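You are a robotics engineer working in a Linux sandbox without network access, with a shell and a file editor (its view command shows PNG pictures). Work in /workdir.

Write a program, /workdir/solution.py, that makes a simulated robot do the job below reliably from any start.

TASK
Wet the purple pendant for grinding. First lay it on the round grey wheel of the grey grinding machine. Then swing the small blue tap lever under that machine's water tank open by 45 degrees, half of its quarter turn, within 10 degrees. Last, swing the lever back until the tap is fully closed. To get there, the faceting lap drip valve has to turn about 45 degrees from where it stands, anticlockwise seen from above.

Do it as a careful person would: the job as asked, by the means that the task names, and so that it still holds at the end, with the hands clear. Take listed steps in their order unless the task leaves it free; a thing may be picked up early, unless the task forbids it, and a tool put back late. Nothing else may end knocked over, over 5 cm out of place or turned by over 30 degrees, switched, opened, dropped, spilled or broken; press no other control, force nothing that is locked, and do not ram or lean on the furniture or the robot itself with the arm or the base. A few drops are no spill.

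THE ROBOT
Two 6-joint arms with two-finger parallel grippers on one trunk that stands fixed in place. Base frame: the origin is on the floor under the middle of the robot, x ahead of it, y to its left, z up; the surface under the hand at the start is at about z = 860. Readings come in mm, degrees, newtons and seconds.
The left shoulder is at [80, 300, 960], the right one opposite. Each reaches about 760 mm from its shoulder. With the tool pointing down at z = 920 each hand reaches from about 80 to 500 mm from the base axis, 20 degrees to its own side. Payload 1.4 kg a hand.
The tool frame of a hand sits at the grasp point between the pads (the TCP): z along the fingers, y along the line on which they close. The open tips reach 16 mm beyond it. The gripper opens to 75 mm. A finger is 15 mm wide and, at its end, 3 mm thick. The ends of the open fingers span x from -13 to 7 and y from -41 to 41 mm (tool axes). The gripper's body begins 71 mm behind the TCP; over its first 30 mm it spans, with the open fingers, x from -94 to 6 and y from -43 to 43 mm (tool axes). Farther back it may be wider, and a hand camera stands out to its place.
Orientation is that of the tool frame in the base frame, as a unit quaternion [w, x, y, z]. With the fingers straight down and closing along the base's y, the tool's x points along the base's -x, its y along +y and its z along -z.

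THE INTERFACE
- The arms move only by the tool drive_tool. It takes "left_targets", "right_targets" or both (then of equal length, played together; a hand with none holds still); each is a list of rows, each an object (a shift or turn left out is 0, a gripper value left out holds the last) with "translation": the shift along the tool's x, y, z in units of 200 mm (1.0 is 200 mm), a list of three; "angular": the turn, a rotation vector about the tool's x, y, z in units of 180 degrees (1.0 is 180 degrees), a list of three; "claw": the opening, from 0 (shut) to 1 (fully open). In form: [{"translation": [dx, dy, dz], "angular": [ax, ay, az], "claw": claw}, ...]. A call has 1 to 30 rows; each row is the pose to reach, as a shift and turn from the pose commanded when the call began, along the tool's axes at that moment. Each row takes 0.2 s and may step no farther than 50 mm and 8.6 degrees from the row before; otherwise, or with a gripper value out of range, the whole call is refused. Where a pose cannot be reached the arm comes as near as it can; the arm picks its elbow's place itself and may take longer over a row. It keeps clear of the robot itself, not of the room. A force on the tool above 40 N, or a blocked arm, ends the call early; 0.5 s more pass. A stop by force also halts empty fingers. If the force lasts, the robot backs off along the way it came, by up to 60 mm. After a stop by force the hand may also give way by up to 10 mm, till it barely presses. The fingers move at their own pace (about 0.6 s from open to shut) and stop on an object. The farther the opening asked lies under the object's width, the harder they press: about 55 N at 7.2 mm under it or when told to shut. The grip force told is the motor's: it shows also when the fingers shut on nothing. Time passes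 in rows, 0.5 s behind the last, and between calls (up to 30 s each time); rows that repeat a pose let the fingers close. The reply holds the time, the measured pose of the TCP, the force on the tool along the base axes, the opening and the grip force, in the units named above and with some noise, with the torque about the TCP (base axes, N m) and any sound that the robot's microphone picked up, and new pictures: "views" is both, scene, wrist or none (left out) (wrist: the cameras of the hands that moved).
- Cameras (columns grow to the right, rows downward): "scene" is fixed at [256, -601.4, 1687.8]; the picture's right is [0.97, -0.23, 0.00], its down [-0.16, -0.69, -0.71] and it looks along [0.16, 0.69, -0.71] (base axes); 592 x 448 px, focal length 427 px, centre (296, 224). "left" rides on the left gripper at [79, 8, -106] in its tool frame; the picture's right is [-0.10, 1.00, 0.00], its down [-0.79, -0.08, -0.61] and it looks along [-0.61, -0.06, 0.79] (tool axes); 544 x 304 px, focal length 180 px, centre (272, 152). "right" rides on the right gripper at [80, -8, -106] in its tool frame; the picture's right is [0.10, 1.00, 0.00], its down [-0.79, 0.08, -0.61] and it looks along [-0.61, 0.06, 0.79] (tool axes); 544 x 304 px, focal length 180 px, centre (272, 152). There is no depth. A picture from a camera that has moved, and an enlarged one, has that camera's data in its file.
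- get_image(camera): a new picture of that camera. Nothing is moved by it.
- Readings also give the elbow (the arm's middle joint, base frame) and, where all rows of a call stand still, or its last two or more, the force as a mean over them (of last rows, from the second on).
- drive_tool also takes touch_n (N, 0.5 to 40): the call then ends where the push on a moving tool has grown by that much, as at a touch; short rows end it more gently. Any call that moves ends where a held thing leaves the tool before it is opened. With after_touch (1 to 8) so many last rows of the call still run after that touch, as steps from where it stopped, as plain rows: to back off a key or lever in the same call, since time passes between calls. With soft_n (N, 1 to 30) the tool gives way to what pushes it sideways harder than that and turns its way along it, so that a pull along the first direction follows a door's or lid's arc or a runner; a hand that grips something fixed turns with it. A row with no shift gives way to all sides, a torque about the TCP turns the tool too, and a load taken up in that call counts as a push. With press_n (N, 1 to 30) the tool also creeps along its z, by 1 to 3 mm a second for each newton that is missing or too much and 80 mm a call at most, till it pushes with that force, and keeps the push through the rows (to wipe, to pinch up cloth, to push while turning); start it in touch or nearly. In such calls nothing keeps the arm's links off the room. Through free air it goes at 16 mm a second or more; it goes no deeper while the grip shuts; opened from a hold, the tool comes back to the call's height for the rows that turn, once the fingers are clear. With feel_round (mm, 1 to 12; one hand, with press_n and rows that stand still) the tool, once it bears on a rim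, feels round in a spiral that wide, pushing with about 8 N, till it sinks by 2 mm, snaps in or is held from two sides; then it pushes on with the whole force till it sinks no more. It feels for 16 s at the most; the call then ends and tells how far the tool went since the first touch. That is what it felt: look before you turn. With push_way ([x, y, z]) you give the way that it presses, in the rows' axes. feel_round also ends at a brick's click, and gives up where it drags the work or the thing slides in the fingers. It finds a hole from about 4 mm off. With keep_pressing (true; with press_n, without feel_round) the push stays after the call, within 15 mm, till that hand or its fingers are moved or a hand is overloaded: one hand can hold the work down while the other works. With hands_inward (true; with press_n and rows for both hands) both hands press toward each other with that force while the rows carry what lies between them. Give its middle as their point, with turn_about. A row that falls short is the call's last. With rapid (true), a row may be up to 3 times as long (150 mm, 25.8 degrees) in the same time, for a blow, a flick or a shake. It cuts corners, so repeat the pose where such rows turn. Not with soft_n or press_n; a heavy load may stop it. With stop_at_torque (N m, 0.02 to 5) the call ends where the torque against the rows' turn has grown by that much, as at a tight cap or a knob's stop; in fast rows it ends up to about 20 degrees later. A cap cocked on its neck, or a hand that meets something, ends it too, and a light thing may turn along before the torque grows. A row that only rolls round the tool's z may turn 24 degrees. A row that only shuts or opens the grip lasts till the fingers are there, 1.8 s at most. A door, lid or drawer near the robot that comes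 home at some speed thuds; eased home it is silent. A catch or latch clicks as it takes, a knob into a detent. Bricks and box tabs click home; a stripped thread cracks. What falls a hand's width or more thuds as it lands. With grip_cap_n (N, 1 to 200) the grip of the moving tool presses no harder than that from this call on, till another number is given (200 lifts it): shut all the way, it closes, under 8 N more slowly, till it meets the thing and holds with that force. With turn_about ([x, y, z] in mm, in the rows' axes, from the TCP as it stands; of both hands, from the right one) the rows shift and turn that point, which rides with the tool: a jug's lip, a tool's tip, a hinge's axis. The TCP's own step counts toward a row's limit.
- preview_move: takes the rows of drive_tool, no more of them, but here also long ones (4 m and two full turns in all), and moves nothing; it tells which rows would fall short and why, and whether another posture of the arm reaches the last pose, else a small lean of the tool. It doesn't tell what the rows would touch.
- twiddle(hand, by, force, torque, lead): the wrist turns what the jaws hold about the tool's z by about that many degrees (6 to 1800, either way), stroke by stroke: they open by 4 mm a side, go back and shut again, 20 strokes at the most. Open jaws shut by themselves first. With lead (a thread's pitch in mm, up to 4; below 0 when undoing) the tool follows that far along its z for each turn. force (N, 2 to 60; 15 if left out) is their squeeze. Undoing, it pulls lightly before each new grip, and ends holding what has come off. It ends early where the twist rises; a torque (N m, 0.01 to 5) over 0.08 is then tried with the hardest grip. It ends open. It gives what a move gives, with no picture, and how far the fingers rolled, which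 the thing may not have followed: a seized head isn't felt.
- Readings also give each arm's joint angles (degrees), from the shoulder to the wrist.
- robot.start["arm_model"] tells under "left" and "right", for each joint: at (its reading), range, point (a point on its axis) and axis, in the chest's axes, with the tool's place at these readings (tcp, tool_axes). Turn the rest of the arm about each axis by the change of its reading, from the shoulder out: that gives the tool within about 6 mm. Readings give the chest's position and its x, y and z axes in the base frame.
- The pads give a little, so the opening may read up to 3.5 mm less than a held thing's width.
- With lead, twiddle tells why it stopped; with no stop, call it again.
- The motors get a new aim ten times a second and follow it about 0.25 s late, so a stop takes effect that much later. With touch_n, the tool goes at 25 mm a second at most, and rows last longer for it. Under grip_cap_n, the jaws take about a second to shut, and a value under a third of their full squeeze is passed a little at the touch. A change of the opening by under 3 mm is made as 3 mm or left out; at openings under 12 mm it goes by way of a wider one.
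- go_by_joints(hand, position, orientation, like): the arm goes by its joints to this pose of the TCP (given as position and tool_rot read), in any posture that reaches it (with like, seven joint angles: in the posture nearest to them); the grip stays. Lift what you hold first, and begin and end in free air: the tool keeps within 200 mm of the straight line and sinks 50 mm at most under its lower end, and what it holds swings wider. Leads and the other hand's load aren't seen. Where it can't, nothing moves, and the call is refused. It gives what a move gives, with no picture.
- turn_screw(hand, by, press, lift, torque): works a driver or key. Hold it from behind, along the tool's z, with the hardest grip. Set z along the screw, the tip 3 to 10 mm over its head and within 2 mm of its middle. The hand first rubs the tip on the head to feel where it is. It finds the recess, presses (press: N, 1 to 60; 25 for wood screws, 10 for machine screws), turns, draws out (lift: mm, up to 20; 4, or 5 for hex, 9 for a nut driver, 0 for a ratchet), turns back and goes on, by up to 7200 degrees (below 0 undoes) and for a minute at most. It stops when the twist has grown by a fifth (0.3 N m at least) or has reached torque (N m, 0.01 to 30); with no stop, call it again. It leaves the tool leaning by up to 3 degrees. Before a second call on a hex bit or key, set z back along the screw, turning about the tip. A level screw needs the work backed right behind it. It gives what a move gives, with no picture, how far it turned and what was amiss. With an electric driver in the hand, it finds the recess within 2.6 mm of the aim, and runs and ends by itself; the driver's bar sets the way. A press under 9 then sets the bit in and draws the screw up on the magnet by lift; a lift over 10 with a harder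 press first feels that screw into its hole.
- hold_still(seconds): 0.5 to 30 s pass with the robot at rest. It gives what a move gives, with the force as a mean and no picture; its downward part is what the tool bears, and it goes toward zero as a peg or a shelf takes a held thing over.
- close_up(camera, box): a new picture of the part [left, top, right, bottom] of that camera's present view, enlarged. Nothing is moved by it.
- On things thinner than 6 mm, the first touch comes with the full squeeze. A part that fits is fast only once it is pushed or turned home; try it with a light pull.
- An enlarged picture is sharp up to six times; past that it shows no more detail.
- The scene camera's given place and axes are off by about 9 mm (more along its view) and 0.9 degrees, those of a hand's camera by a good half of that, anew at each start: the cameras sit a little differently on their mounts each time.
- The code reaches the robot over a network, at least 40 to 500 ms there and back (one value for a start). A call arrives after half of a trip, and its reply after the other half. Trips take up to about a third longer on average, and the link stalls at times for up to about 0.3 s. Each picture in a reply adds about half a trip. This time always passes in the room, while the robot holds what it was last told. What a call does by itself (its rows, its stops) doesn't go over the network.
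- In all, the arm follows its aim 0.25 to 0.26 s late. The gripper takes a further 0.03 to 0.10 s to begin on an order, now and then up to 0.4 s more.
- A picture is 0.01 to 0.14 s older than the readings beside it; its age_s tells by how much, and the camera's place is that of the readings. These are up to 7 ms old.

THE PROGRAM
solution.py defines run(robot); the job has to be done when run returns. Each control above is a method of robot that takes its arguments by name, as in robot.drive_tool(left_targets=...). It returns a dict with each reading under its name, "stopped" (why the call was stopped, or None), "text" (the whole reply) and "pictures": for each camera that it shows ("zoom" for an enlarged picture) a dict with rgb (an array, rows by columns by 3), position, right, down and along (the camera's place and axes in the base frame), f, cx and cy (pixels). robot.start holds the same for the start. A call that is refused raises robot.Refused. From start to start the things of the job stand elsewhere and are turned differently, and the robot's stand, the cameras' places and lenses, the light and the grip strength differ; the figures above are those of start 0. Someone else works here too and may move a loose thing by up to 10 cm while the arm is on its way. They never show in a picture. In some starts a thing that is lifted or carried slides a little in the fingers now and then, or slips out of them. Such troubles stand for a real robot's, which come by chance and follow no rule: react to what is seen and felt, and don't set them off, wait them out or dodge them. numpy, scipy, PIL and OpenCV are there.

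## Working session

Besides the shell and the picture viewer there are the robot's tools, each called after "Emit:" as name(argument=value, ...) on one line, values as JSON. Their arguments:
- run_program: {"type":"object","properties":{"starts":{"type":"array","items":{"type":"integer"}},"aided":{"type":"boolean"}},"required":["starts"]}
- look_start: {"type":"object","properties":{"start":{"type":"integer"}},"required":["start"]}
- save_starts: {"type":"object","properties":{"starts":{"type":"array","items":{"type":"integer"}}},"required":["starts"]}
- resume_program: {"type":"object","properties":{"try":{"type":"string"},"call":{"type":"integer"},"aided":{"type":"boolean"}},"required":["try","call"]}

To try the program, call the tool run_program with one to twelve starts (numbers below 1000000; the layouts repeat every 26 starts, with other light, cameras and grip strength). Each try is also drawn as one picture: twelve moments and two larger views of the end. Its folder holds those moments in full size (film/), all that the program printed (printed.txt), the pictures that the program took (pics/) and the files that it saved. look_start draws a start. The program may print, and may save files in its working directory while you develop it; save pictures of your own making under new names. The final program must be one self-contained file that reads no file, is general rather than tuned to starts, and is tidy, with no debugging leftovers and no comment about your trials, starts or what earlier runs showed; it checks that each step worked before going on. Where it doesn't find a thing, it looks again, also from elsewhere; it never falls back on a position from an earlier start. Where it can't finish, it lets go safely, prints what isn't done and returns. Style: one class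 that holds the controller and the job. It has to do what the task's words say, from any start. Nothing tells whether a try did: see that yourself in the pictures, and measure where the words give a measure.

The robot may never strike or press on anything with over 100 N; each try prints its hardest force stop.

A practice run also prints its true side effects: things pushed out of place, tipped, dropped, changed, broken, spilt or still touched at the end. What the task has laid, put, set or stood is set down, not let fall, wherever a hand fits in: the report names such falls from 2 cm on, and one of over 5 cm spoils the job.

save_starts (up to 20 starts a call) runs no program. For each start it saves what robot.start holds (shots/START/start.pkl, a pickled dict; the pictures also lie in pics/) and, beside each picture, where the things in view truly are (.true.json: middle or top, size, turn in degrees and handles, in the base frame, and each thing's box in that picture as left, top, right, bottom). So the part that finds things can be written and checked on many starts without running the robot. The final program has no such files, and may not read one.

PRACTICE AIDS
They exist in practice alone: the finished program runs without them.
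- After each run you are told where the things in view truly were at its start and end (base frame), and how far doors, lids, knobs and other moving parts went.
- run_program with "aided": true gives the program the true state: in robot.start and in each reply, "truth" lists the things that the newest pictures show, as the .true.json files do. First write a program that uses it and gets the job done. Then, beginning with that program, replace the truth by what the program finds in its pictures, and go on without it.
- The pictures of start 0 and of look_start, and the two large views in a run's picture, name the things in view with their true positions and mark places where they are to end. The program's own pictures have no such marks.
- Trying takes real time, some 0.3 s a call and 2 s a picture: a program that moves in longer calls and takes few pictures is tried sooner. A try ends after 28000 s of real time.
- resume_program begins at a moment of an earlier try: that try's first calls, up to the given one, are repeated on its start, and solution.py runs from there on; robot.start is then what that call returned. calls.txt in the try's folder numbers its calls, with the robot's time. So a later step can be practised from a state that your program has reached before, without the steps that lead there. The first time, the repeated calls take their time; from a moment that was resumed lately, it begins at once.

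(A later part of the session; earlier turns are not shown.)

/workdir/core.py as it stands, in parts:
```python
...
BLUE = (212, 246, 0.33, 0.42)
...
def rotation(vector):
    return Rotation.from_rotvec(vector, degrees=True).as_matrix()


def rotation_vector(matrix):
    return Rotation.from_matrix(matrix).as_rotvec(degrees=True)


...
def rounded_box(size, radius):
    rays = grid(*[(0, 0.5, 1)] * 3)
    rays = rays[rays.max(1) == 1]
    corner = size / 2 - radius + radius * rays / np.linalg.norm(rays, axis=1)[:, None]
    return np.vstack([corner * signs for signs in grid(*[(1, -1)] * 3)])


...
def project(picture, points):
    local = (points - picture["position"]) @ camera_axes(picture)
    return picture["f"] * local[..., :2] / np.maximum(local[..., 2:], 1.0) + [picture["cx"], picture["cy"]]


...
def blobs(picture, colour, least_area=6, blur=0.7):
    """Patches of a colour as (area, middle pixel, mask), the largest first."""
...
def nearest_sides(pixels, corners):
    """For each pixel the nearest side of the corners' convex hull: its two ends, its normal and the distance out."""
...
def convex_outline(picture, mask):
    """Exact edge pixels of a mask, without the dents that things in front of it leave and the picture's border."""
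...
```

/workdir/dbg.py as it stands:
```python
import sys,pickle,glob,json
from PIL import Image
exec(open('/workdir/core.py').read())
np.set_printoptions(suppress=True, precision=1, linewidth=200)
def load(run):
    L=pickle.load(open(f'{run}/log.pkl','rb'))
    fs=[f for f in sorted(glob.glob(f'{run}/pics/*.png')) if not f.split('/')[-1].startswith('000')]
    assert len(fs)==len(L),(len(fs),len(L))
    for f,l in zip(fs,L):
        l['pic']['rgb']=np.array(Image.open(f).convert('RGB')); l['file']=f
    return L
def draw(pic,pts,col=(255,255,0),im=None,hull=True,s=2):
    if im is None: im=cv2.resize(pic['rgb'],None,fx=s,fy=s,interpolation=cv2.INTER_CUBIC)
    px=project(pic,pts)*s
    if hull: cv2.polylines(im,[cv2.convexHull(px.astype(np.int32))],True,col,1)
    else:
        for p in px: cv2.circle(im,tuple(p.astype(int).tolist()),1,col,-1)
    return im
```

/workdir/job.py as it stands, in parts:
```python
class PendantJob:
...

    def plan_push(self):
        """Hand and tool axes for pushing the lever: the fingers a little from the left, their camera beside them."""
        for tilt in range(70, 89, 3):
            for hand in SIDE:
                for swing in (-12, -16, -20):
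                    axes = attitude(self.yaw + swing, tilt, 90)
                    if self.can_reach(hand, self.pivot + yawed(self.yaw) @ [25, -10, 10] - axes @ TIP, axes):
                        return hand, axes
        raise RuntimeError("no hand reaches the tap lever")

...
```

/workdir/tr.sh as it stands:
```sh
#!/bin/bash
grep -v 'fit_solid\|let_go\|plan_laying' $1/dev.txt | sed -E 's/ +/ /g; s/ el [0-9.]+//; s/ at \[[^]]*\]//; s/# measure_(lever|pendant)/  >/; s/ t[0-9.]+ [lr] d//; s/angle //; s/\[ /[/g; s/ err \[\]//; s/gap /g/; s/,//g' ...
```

View /workdir/a.png

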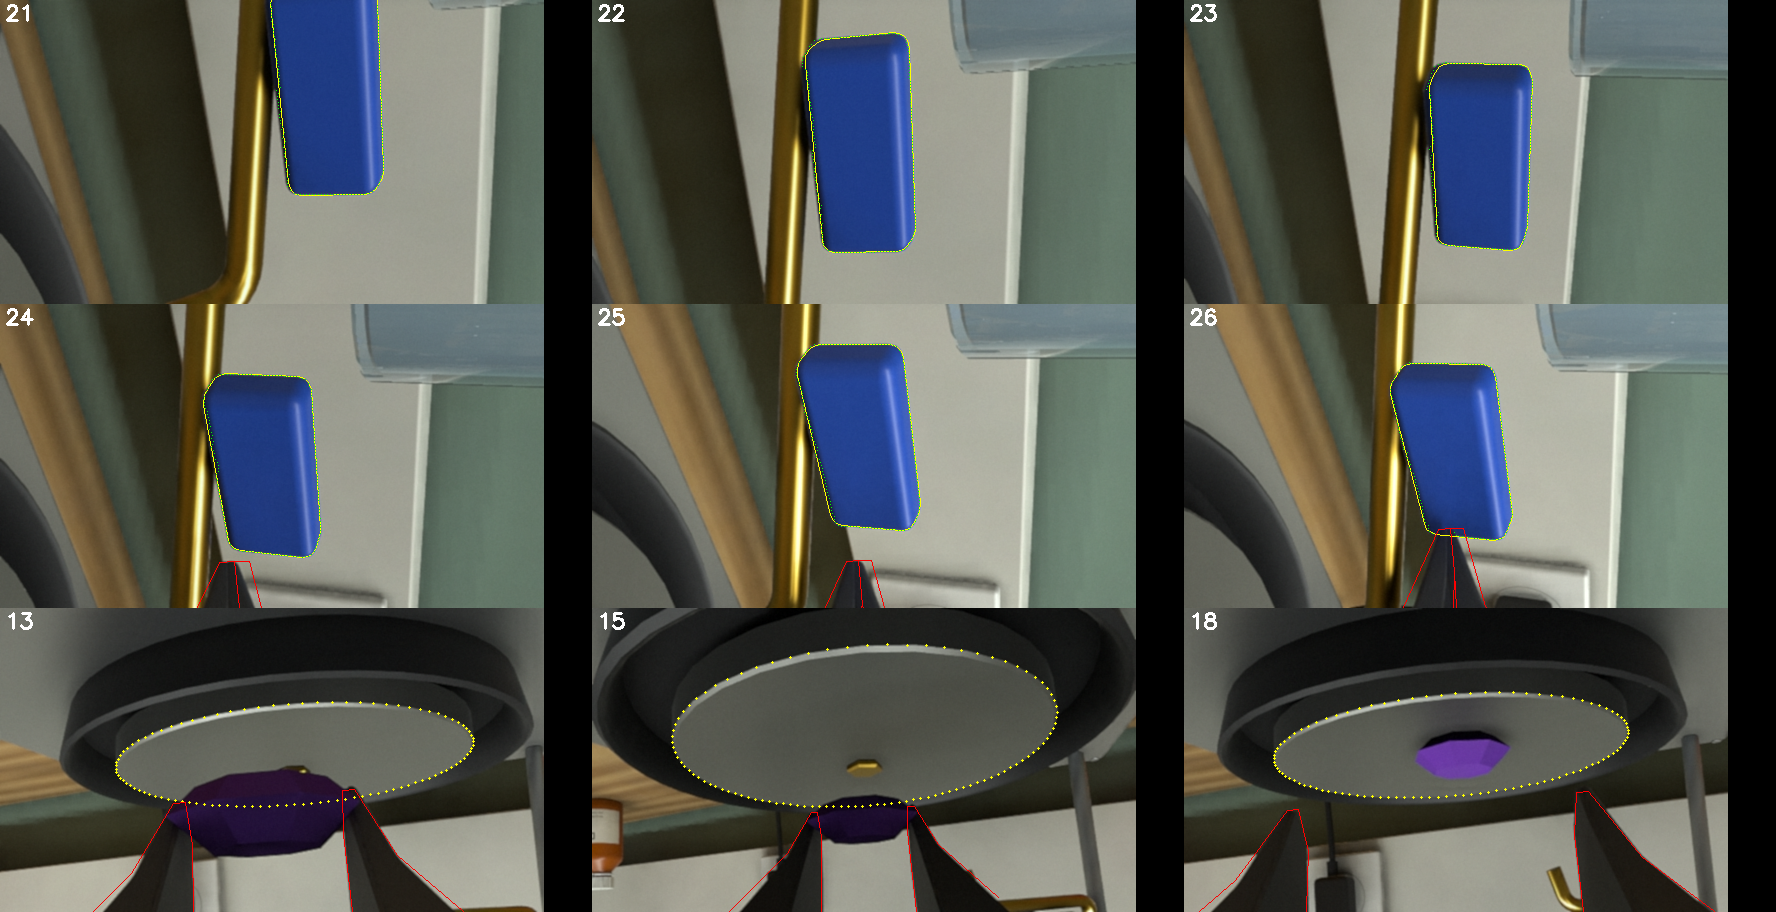

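```bash
cd /workdir && cat > levfit.py <<'E'
exec(open('dbg.py').read())
import re
from scipy.optimize import least_squares
from scipy.sparse import lil_matrix
D=[]
for run in sys.argv[1:]:
    L=load(run); txt=open(run+'/dev.txt').read(); txt=txt[txt.index('plan_push'):]
    F={int(m[1]):m for m in re.finditer(r'fit_solid pic (\d+) \(\[(.*?)\], R\[(.*?)\], ([\d.]+)',txt)}
    for k,m in list(F.items())[:26]:
        p=L[k]['pic']; c=np.array(m[2].split(),float); R=Rotation.from_euler('xyz',np.array(m[3].split(),float),degrees=True).as_matrix()
        tr=[t['now'] for t in L[k]['truth'] if 'valve' in t['name']]
        if not tr or float(m[4])<0.75: continue
        seen=convex_outline(p,blobs(p,BLUE,40,1.3)[0][2])[::2]
        D.append((p,seen,c,R,tr[0],run[-10:],k))
print(len(D))
def res(x):
    S=rounded_box(x[:3],x[3]); out=[]
    for i,(p,seen,*_) in enumerate(D):
        q=x[4+6*i:10+6*i]; out.append(nearest_sides(seen,project(p,q[:3]+S@rotation(q[3:]).T))[3])
    return np.r_[np.concatenate(out),(x[1]-40)*1000]
n=sum(len(d[1]) for d in D)+1; sp=lil_matrix((n,4+6*len(D))); sp[:,:4]=1; a=0
for i,d in enumerate(D): sp[a:a+len(d[1]),4+6*i:10+6*i]=1; a+=len(d[1])
x0=np.concatenate([[10,40,20,3]]+[np.r_[d[2],rotation_vector(d[3])] for d in D])
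print(np.median(abs(res(x0))))
r=least_squares(res,x0,loss='soft_l1',f_scale=.4,jac_sparsity=sp,x_scale='jac',max_nfev=60); print(r.x[:4].round(2).tolist(),np.median(abs(r.fun)))
for d,q in list(zip(D,r.x[4:].reshape(-1,6)))[::2]:
    e=Rotation.from_matrix(rotation(q[3:])).as_euler('ZYX',degrees=True); e0=Rotation.from_matrix(d[3]).as_euler('ZYX',degrees=True)
    print(d[5],d[6],d[4],'old',e0-[d[4],0,0],'new',e-[d[4],0,0],q[:3])
E
python3 levfit.py runs/011_start6 runs/010_start20
```

```text
47
0.21379362729248896
[9.72, 40.0, 19.36, 2.92] 0.17277395475554158
011_start6 22 0.0 old [-9.  -4.9 -1.8] new [-1.3  0.2 -0. ] [ 721.4  184.5 1058.3]
011_start6 24 0.0 old [-1.1  0.9  0.6] new [1.5 2.  1.5] [ 717.9  182.6 1059. ]
011_start6 26 0.0 old [-0.5 -0.2 -0.3] new [1.7 0.4 0.4] [ 718.5  184.5 1060. ]
011_start6 28 0.3 old [-0.4 -0.3 -0.2] new [1.8 0.1 0.6] [ 718.9  184.7 1059.8]
011_start6 30 0.4 old [-0.4 -0.4 -0.3] new [ 1.8 -0.2  0.5] [ 719.3  184.2 1059.2]
011_start6 32 9.3 old [-0.2 -0.5  0. ] new [ 1.5 -0.1  0.8] [ 719.   184.2 1059.2]
011_start6 34 24.7 old [0.4 0.1 0.3] new [1.3 0.4 1. ] [ 718.8  185.8 1059.8]
011_start6 36 41.7 old [ 0.9 -0.3  0.7] new [ 1.  -0.4  1.4] [ 718.4  188.2 1060.6]
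011_start6 38 41.8 old [0.6 0.  0.5] new [ 0.8 -0.1  1.2] [ 717.3  186.9 1061.4]
011_start6 40 41.7 old [0.4 0.  0.1] new [ 0.5 -0.   0.6] [ 719.   185.3 1059.3]
011_start6 42 41.6 old [ 0.3 -0.1  0.1] new [ 0.5 -0.2  0.8] [ 719.3  185.9 1058.8]
011_start6 44 41.4 old [ 0.5 -0.3  0.2] new [ 0.6 -0.4  1.2] [ 719.4  187.5 1059. ]
10_start20 25 0.0 old [-3.7 -2.7 -1.8] new [2.5 2.  0.4] [ 735.1  235.5 1032.6]
10_start20 27 0.0 old [-0.5  1.   0.4] new [2.5 2.4 1.5] [ 735.7  237.1 1031. ]
10_start20 29 0.0 old [-0.3 -0.  -0.2] new [2.  1.3 0.7] [ 735.9  236.7 1032.2]
10_start20 31 0.1 old [ 0.1 -0.3 -0. ] new [2.3 0.5 0.8] [ 736.3  237.2 1032.1]
10_start20 33 1.2 old [ 0.2 -0.3  0. ] new [2.3 0.7 0.9] [ 736.3  236.9 1032.2]
10_start20 35 19.5 old [ 0.2 -0.1  0.2] new [1.3 0.5 0.9] [ 736.3  237.2 1032.3]
10_start20 37 40.3 old [0.8 0.1 0.3] new [1.  0.1 1. ] [ 736.2  238.7 1032.3]
10_start20 39 41.4 old [0.3 0.  0.5] new [0.9 0.2 1. ] [ 734.1  235.1 1032.4]
10_start20 41 41.1 old [ 0.8 -0.1  0.1] new [ 0.9 -0.1  0.6] [ 735.7  237.8 1031.7]
10_start20 43 41.1 old [0.6 0.  0. ] new [0.7 0.1 0.5] [ 736.6  238.2 1031.4]
10_start20 45 36.9 old [ 0.7 -0.   0.2] new [0.9 0.  0.9] [ 736.1  239.2 1031.9]
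10_start20 47 14.7 old [ 0.5 -0.1  0.2] new [1.4 0.2 0.7] [ 736.1  238.1 1032. ]
```

```bash
cd /workdir && cat core.py
```

```text
"""Wet the purple pendant: lay it on the lap's wheel, open the drip tap half way, close it again.

The scene camera gives the rough layout. Everything that has to be exact is steered by the hand's camera, which is
first calibrated on the fingers: the outlines of pendant, wheel and lever give their poses relative to the fingertips.
Lengths are in mm, angles in degrees.
"""
import itertools

import cv2
import numpy as np
from scipy.ndimage import map_coordinates
from scipy.spatial.transform import Rotation

UP = np.array([0.0, 0.0, 1.0])
SIDE = {"left": 1, "right": -1}

# Heights.
BENCH_Z = 860.0
DECK_Z = BENCH_Z + 70
WHEEL_Z = BENCH_Z + 94
STICK_Z = BENCH_Z + 116
TRAVEL_Z = BENCH_Z + 160

# The machine, in its own frame: origin on the wheel's axis, x towards its back, y to the left.
WHEEL_RADIUS = 84.5
PAN_RADIUS = 108.0
LEVER_AT = np.array([65.0, 75.0, BENCH_Z + 185])
LID_AT = np.array([110.0, 105.0, BENCH_Z + 286])
LEVER_SIZE = np.array([10.0, 40.0, 20.0])
# Upright blocks with rounded corners: middle x, y, half sizes x, y, corner radius, bottom, top.
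DECK = (-30, 0, 170, 140, 0, BENCH_Z, DECK_Z)
MACHINE_BLOCKS = (
    DECK,
    (0, 0, 0, 0, PAN_RADIUS, DECK_Z, WHEEL_Z + 2),          # splash pan
    (-180, 110, 15, 10, 0, DECK_Z, DECK_Z + 32),        # power switch
    (-172, -95, 15, 33, 0, DECK_Z, DECK_Z + 22),        # display
    (110, 105, 0, 0, 33, DECK_Z, LID_AT[2]),            # tank and its post
    (55, 62, 0, 0, 35, WHEEL_Z + 53, LEVER_AT[2] + 10),  # pipe and lever
)

PENDANT_RADIUS = 22.0
PENDANT_HALF_HEIGHT = 7.0

# Hue from, hue to, least saturation, least brightness as a share of that of the whole patch.
PURPLE = (250, 335, 0.3, 0.0)
BLUE = (212, 246, 0.33, 0.42)
RED = (345, 370, 0.55, 0.0)

# The hand, in its tool frame.
TIP = np.array([7.0, 0.0, 16.0])  # corner of the fingertips on the camera's side
FINGER_EDGE = np.array([[8.0, 18.5, -40], [6.8, 7.6, -11.4], [7, 2.7, 16], [7, 0, 16], [-4.5, 0, 16], [-30.6, 0.9, -12]])
END_FACE = np.array([1.25, 0.0, 16.0])  # middle of the shut fingers' end
FULL_GAP = 75.0
SIDE_STIFFNESS = 0.19  # N/mm, of the stretched arm against a push from the side

PICK_TILT = 45.0     # of the fingers from straight down; any flatter and the camera nears the bench
PICK_GAP = 64.0
LAY_RADIUS = 34.0    # from the wheel's axis: just clear of its nut
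PUSH_RADIUS = 13.0   # from the lever's pivot
LOOK_AT_TAP = (-36.0, -3.0, 3.0)  # place of the fingertips from the pivot, clear of the lever at any angle
OPEN_ANGLE = 45.0


def rotation(vector):
    return Rotation.from_rotvec(vector, degrees=True).as_matrix()


def rotation_vector(matrix):
    return Rotation.from_matrix(matrix).as_rotvec(degrees=True)


def yawed(angle):
    return rotation(UP * angle)


def heading(vector):
    return np.degrees(np.arctan2(vector[1], vector[0]))


def wrapped(angle, period=360.0):
    return (angle + period / 2) % period - period / 2


def levelled(normal):
    """The smallest rotation that takes the vertical to this normal."""
    return rotation(np.degrees(np.cross(UP, normal)) / np.sinc(np.arccos(np.clip(normal[2], -1, 1)) / np.pi))


def attitude(azimuth, tilt, roll=0.0):
    """Tool axes for fingers that lean from straight down towards the azimuth; roll 90 puts the camera on the left."""
    return yawed(azimuth) @ rotation([0, -tilt, 0]) @ np.diag([-1.0, 1.0, -1.0]) @ yawed(roll)


def arm_chain(start, hand):
    """The turning joints of an arm and its tool, in the base frame."""
    model, chest = start["arm_model"][hand], np.array(start["chest position"])
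    used = [k for k, (low, high) in enumerate(model["range"]) if high > low]
    chain = {key: np.array(model[key], float)[used] for key in ("at", "range", "point", "axis")}
    return {**chain, "point": chain["point"] + chest, "tcp": model["tcp"] + chest,
            "axis": chain["axis"] / np.linalg.norm(chain["axis"], axis=1)[:, None],
            "tool": Rotation.from_matrix(np.transpose(model["tool_axes"])).as_matrix()}


def forward(chain, angles):
    """Place and axes of the tool at these joint angles, and its Jacobian (a row a joint, turns at 200 mm)."""
    turn, shift, pivots, spins = np.eye(3), np.zeros(3), [], []
    steps = rotation(chain["axis"] * (angles - chain["at"])[:, None])
    for point, axis, step in zip(chain["point"], chain["axis"], steps):
        pivots.append(turn @ point + shift)
        spins.append(turn @ axis)
        shift, turn = shift + turn @ (point - step @ point), turn @ step
    tool = turn @ chain["tcp"] + shift
    return tool, turn @ chain["tool"], np.hstack([np.cross(spins, tool - pivots), 200 * np.array(spins)])


def inverse(chain, position, axes, angles, margins=(0, 0)):
    """Joint angles near the given ones that come closest to this pose, and whether they reach it."""
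    for _ in range(40):
        tool, turn, jacobian = forward(chain, angles)
        error = np.append(position - tool, 200 * np.radians(rotation_vector(axes @ turn.T)))
        if np.linalg.norm(error) < 0.02:
            break
        step = np.degrees(np.linalg.solve(jacobian @ jacobian.T + 30 * np.eye(6), jacobian @ error))
        angles = np.clip(angles + step * min(1, 25 / np.abs(step).max()),
                         chain["range"][:, 0] + margins[0], chain["range"][:, 1] - margins[1])
    return angles, np.linalg.norm(error) < 1


def ring(radius, count, z=0.0):
    angles = np.arange(count) * 2 * np.pi / count
    return np.column_stack([radius * np.cos(angles), radius * np.sin(angles), np.full(count, z)])


def grid(*axes):
    return np.array(list(itertools.product(*axes)), float)


def rounded_box(size, radius):
    rays = grid(*[(0, 0.5, 1)] * 3)
    rays = rays[rays.max(1) == 1]
    corner = size / 2 - radius + radius * rays / np.linalg.norm(rays, axis=1)[:, None]
    return np.vstack([corner * signs for signs in grid(*[(1, -1)] * 3)])


def hand_envelope(gap):
    """Points on the fingers, the gripper's body and the camera with its stalk."""
    parts = [grid(np.linspace(back, 8, 5), np.array([-1, 1]) * (gap / 2 + thickness), [z])
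             for z, back, thickness in ((16, -5, 3), (0, -18, 6), (-12, -30, 8), (-30, -45, 15), (-45, -62, 21),
                                        (-58, -78, 27), (-71, -94, 27))]
    parts.append(grid(np.linspace(-94, 6, 6), np.linspace(-43, 43, 5), (-85, -100)))
    parts += [ring(35, 10, z) + [-43, 0, 0] for z in range(-120, -241, -30)]
    parts.append(grid(np.linspace(0, 70, 6), (-12, 12), (-120,)))
    parts.append(grid((76, 100), (-19, 0, 19), (-106, -130)))
    return np.vstack(parts)


def block_distance(points, block):
    x, y, half_x, half_y, radius, bottom, top = block
    over = np.abs(points[:, :2] - [x, y]) - [half_x, half_y]
    flat = np.linalg.norm(np.maximum(over, 0), axis=1) + np.minimum(over.max(1), 0) - radius
    tall = np.maximum(points[:, 2] - top, bottom - points[:, 2])
    return np.hypot(np.maximum(flat, 0), np.maximum(tall, 0)) + np.minimum(np.maximum(flat, tall), 0)


PENDANT_SHAPE = np.vstack([ring(15, 8, -PENDANT_HALF_HEIGHT), ring(PENDANT_RADIUS, 8, -0.7), ring(13, 8, PENDANT_HALF_HEIGHT)])
LEVER_SHAPE = rounded_box(LEVER_SIZE, 3.0)


def camera_axes(picture):
    return np.column_stack([picture["right"], picture["down"], picture["along"]])


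def depth_of(picture, points):
    return (points - picture["position"]) @ picture["along"]


def project(picture, points):
    local = (points - picture["position"]) @ camera_axes(picture)
    return picture["f"] * local[..., :2] / np.maximum(local[..., 2:], 1.0) + [picture["cx"], picture["cy"]]


def ray_through(picture, pixel):
    """The line of sight, scaled to one unit of depth."""
    return camera_axes(picture) @ np.append((pixel - np.array([picture["cx"], picture["cy"]])) / picture["f"], 1.0)


def at_height(picture, pixel, z):
    ray = ray_through(picture, pixel)
    return picture["position"] + ray * (z - picture["position"][2]) / min(ray[2], -1e-3)


def sample(plane, pixels):
    return map_coordinates(plane, [pixels[..., 1] - 0.5, pixels[..., 0] - 0.5], order=1, mode="nearest")


def log_brightness(picture, blur=1.0):
    return np.log(cv2.GaussianBlur(picture["rgb"].astype(np.float32).mean(2), (0, 0), blur) + 10)


def blobs(picture, colour, least_area=6, blur=0.7):
    """Patches of a colour as (area, middle pixel, mask), the largest first."""
    smooth = cv2.GaussianBlur(picture["rgb"].astype(np.float32), (0, 0), blur)
    hue, saturation, value = cv2.split(cv2.cvtColor((smooth + 4 / blur) / 255, cv2.COLOR_RGB2HSV))
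    mask = ((hue - colour[0]) % 360 < colour[1] - colour[0]) & (saturation > colour[2])
    count, labels, stats, middles = cv2.connectedComponentsWithStats(mask.astype(np.uint8))
    order = sorted(range(1, count), key=lambda k: -stats[k, 4])[:40]
    return [(stats[k, 4], middles[k] + 0.5, (labels == k) & (value > colour[3] * np.median(value[labels == k])))
            for k in order if stats[k, 4] >= least_area]


def nearest_sides(pixels, corners):
    """For each pixel the nearest side of the corners' convex hull: its two ends, its normal and the distance out."""
    first = cv2.convexHull(corners.astype(np.float32), returnPoints=False)[:, 0]
    second = np.roll(first, -1)
    sides = corners[second] - corners[first]
    normals = sides[:, ::-1] * [1, -1] / (np.linalg.norm(sides, axis=1)[:, None] + 1e-9)
    distances = pixels @ normals.T - (normals * corners[first]).sum(1)
    k = distances.argmax(1)
    return first[k], second[k], normals[k], distances.max(1)


def convex_outline(picture, mask):
    """Exact edge pixels of a mask, without the dents that things in front of it leave and the picture's border."""
    contours = cv2.findContours(mask.astype(np.uint8), cv2.RETR_EXTERNAL, cv2.CHAIN_APPROX_NONE)[0]
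    pixels = np.vstack(contours)[:, 0] + 0.5
    _, _, normals, distances = nearest_sides(pixels, pixels)
    keep = (distances > -2) & (pixels > 3).all(1) & (pixels < np.array(mask.shape[::-1]) - 3).all(1)
    pixels, normals = pixels[keep], normals[keep]
    steps = np.arange(-3.5, 3.6, 0.5)
    probes = pixels[:, None] + steps[:, None] * normals[:, None]
    change = sum(np.diff(sample(picture["rgb"][..., k].astype(float), probes)) ** 2 for k in range(3)) ** 2 + 1e-9
    return pixels + normals * (change @ (steps[1:] - 0.25) / change.sum(1))[:, None]


def refine_pose(picture, match, centre, turn, spread, scales):
    """Robust Gauss-Newton fit of a pose to edge pixels, held to its start by the spread (3 shifts, 3 turns).

    match(centre, turn, scale) pairs model points with the pixels seen for them and the edge's normals there.
    Returns the pose and the remaining distance of each pair in pixels.
    """
    total, stiffness = np.zeros(6), np.asarray(spread, float) ** -2
    for scale in scales:
        points, seen, normals = match(centre, turn, scale)
        pixels = project(picture, points)
        misses = ((seen - pixels) * normals).sum(1)
        slopes = ((project(picture, points[:, None] + np.eye(3) * 0.01) - pixels[:, None]) * normals[:, None]).sum(2) * 100
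        jacobian = np.hstack([slopes, np.radians(np.cross(points - centre, slopes))])
        weighted = jacobian.T * (1 + (misses / scale) ** 2) ** -2 * 150 / (len(misses) + 20) / scale
        step = np.linalg.solve(weighted @ jacobian + np.diag(stiffness), weighted @ misses - stiffness * total)
        total += step
        centre, turn = centre + step[:3], rotation(step[3:]) @ turn
    return centre, turn, misses


def fit_solid(picture, mask, shape, depth, turns, spread):
    """Pose of a convex solid from its outline, tried from several turns; also the share of its outline that fits."""
    seen = convex_outline(picture, mask)
    if len(seen) < 30:
        return None

    def match(centre, turn, _):
        points = centre + shape @ turn.T
        corners = project(picture, points)
        first, second, normals, _ = nearest_sides(seen, corners)
        sides = corners[second] - corners[first]
        share = np.clip(((seen - corners[first]) * sides).sum(1) / ((sides ** 2).sum(1) + 1e-9), 0, 1)[:, None]
        return points[first] * (1 - share) + points[second] * share, seen, normals

    start = picture["position"] + depth * ray_through(picture, (seen.min(0) + seen.max(0)) / 2)
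    scales = np.maximum(np.geomspace(6 * picture["f"] / depth, 0.5, 24), 1.5)
    fits = []
    for turn in turns:
        centre, turn, misses = refine_pose(picture, match, start, turn, spread, scales)
        hull = cv2.convexHull(project(picture, centre + shape @ turn.T).astype(np.float32))
        fits.append((centre, turn, 1.1 * np.sum(1 / (1 + (misses / 1.5) ** 4)) / cv2.arcLength(hull, True)))
    return max(fits, key=lambda fit: fit[2])


def fit_edges(picture, points, tangents, centre, turn, shifts, spread):
    """Pose of a thing from edges that are brighter on their left in the picture; also the share of them found.

    The shifts are tried first, then the best of them is refined.
    """
    brightness = log_brightness(picture)

    def placed(centre, turn):
        world = centre + points @ turn.T
        pixels = project(picture, world)
        along = project(picture, world + tangents @ turn.T * 0.1) - pixels
        return world, pixels, along[:, ::-1] * [1, -1] / np.linalg.norm(along, axis=1)[:, None]

    def match(centre, turn, scale):
        world, pixels, normals = placed(centre, turn)
        steps = np.linspace(-2, 2, 25) * (scale + 1)
        probes = pixels[:, None] + steps[:, None] * normals[:, None]
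        rises = np.diff(np.exp(sample(brightness, probes)))
        near = np.abs(np.arange(24) - rises.argmax(1)[:, None]) <= 4
        weights = np.maximum(rises, 0) ** 2 * near + 1e-9
        seen = pixels + normals * (weights @ (steps[1:] + steps[:-1]) / 2 / weights.sum(1))[:, None]
        found = sample(brightness, seen + 2.5 * normals) - sample(brightness, seen - 2.5 * normals) > 0.12
        found &= (pixels > 3).all(1) & (pixels < np.array(brightness.shape[::-1]) - 3).all(1)
        return world[found], seen[found], normals[found]

    world, _, normals = placed(centre, turn)
    tried = project(picture, world[::2] + shifts[:, None])
    contrast = sample(brightness, tried + 5 * normals[::2]) - sample(brightness, tried - 5 * normals[::2])
    centre = centre + shifts[np.clip(contrast, -0.2, 0.4).mean(1).argmax()]
    centre, turn, misses = refine_pose(picture, match, centre, turn, spread, (6, 5, 4, 3, 3, 2, 2, 1.5, 1.5, 1.5))
    return centre, turn, np.sum(np.abs(misses) < 1.5) / len(points)


def fit_wheel(picture, guess, reach, spread):
    """Middle and axes of the wheel's top, which is lighter than the pan round it, within reach of the guess."""
    steps = np.linspace(-reach, reach, 21)
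    shifts = grid(steps, steps, steps[::3]) @ camera_axes(picture).T
    points = ring(WHEEL_RADIUS, 160)
    return fit_edges(picture, points, np.cross(UP, points) / WHEEL_RADIUS, guess, np.eye(3), shifts, spread)


def fit_fingers(picture, position, axes, gap):
    """Where the open fingers, which are darker than what lies behind them, appear to be."""
    points, tangents = [], []
    for side in (1, -1):
        edge = (FINGER_EDGE + [0, gap / 2, 0]) * [1, side, 1]
        for start, end, count in zip(edge, edge[1:], (14, 18, 3, 5, 14)):
            points += list(start + np.linspace(0.2, 0.8, count)[:, None] * (end - start))
            tangents += [side * (start - end) / np.linalg.norm(end - start)] * count
    steps = np.arange(-12, 12.1, 1.0)
    shifts = grid(steps, steps, np.arange(-20, 21, 2.5)) @ camera_axes(picture).T
    return fit_edges(picture, np.array(points), np.array(tangents), position, axes, shifts, (20, 20, 20, 0.3, 0.3, 0.3))


def spot_machine(picture):
    """Rough place of the wheel and yaw of the machine: a blue lever with a light disc in a dark ring beside it."""
    brightness = log_brightness(picture, 0.7)
    best = (0.15, None)
    for area, pixel, _ in blobs(picture, BLUE):
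        lever = at_height(picture, pixel, LEVER_AT[2])
        if not 100 < area * (depth_of(picture, lever) / picture["f"]) ** 2 < 1500 or np.hypot(*lever[:2]) > 1200:
            continue
        for yaw, stretch in grid(range(0, 360, 3), (0.88, 0.94, 1.0, 1.06, 1.12)):
            wheel = np.append((lever - stretch * yawed(yaw) @ LEVER_AT)[:2], WHEEL_Z)
            disc, pan = (sample(brightness, project(picture, wheel + ring(r, 36))) for r in (74, 96))
            lid = sample(brightness, project(picture, lever + yawed(yaw) @ (LID_AT - LEVER_AT) + ring(15, 6)))
            score = np.clip(disc - pan, -0.3, 0.5).mean() - 0.3 * np.abs(disc - np.median(disc)).mean()
            score -= 0.15 * (np.median(lid) > np.median(disc))
            if score > best[0]:
                best = (score, (wheel, yaw))
    return best[1]
```

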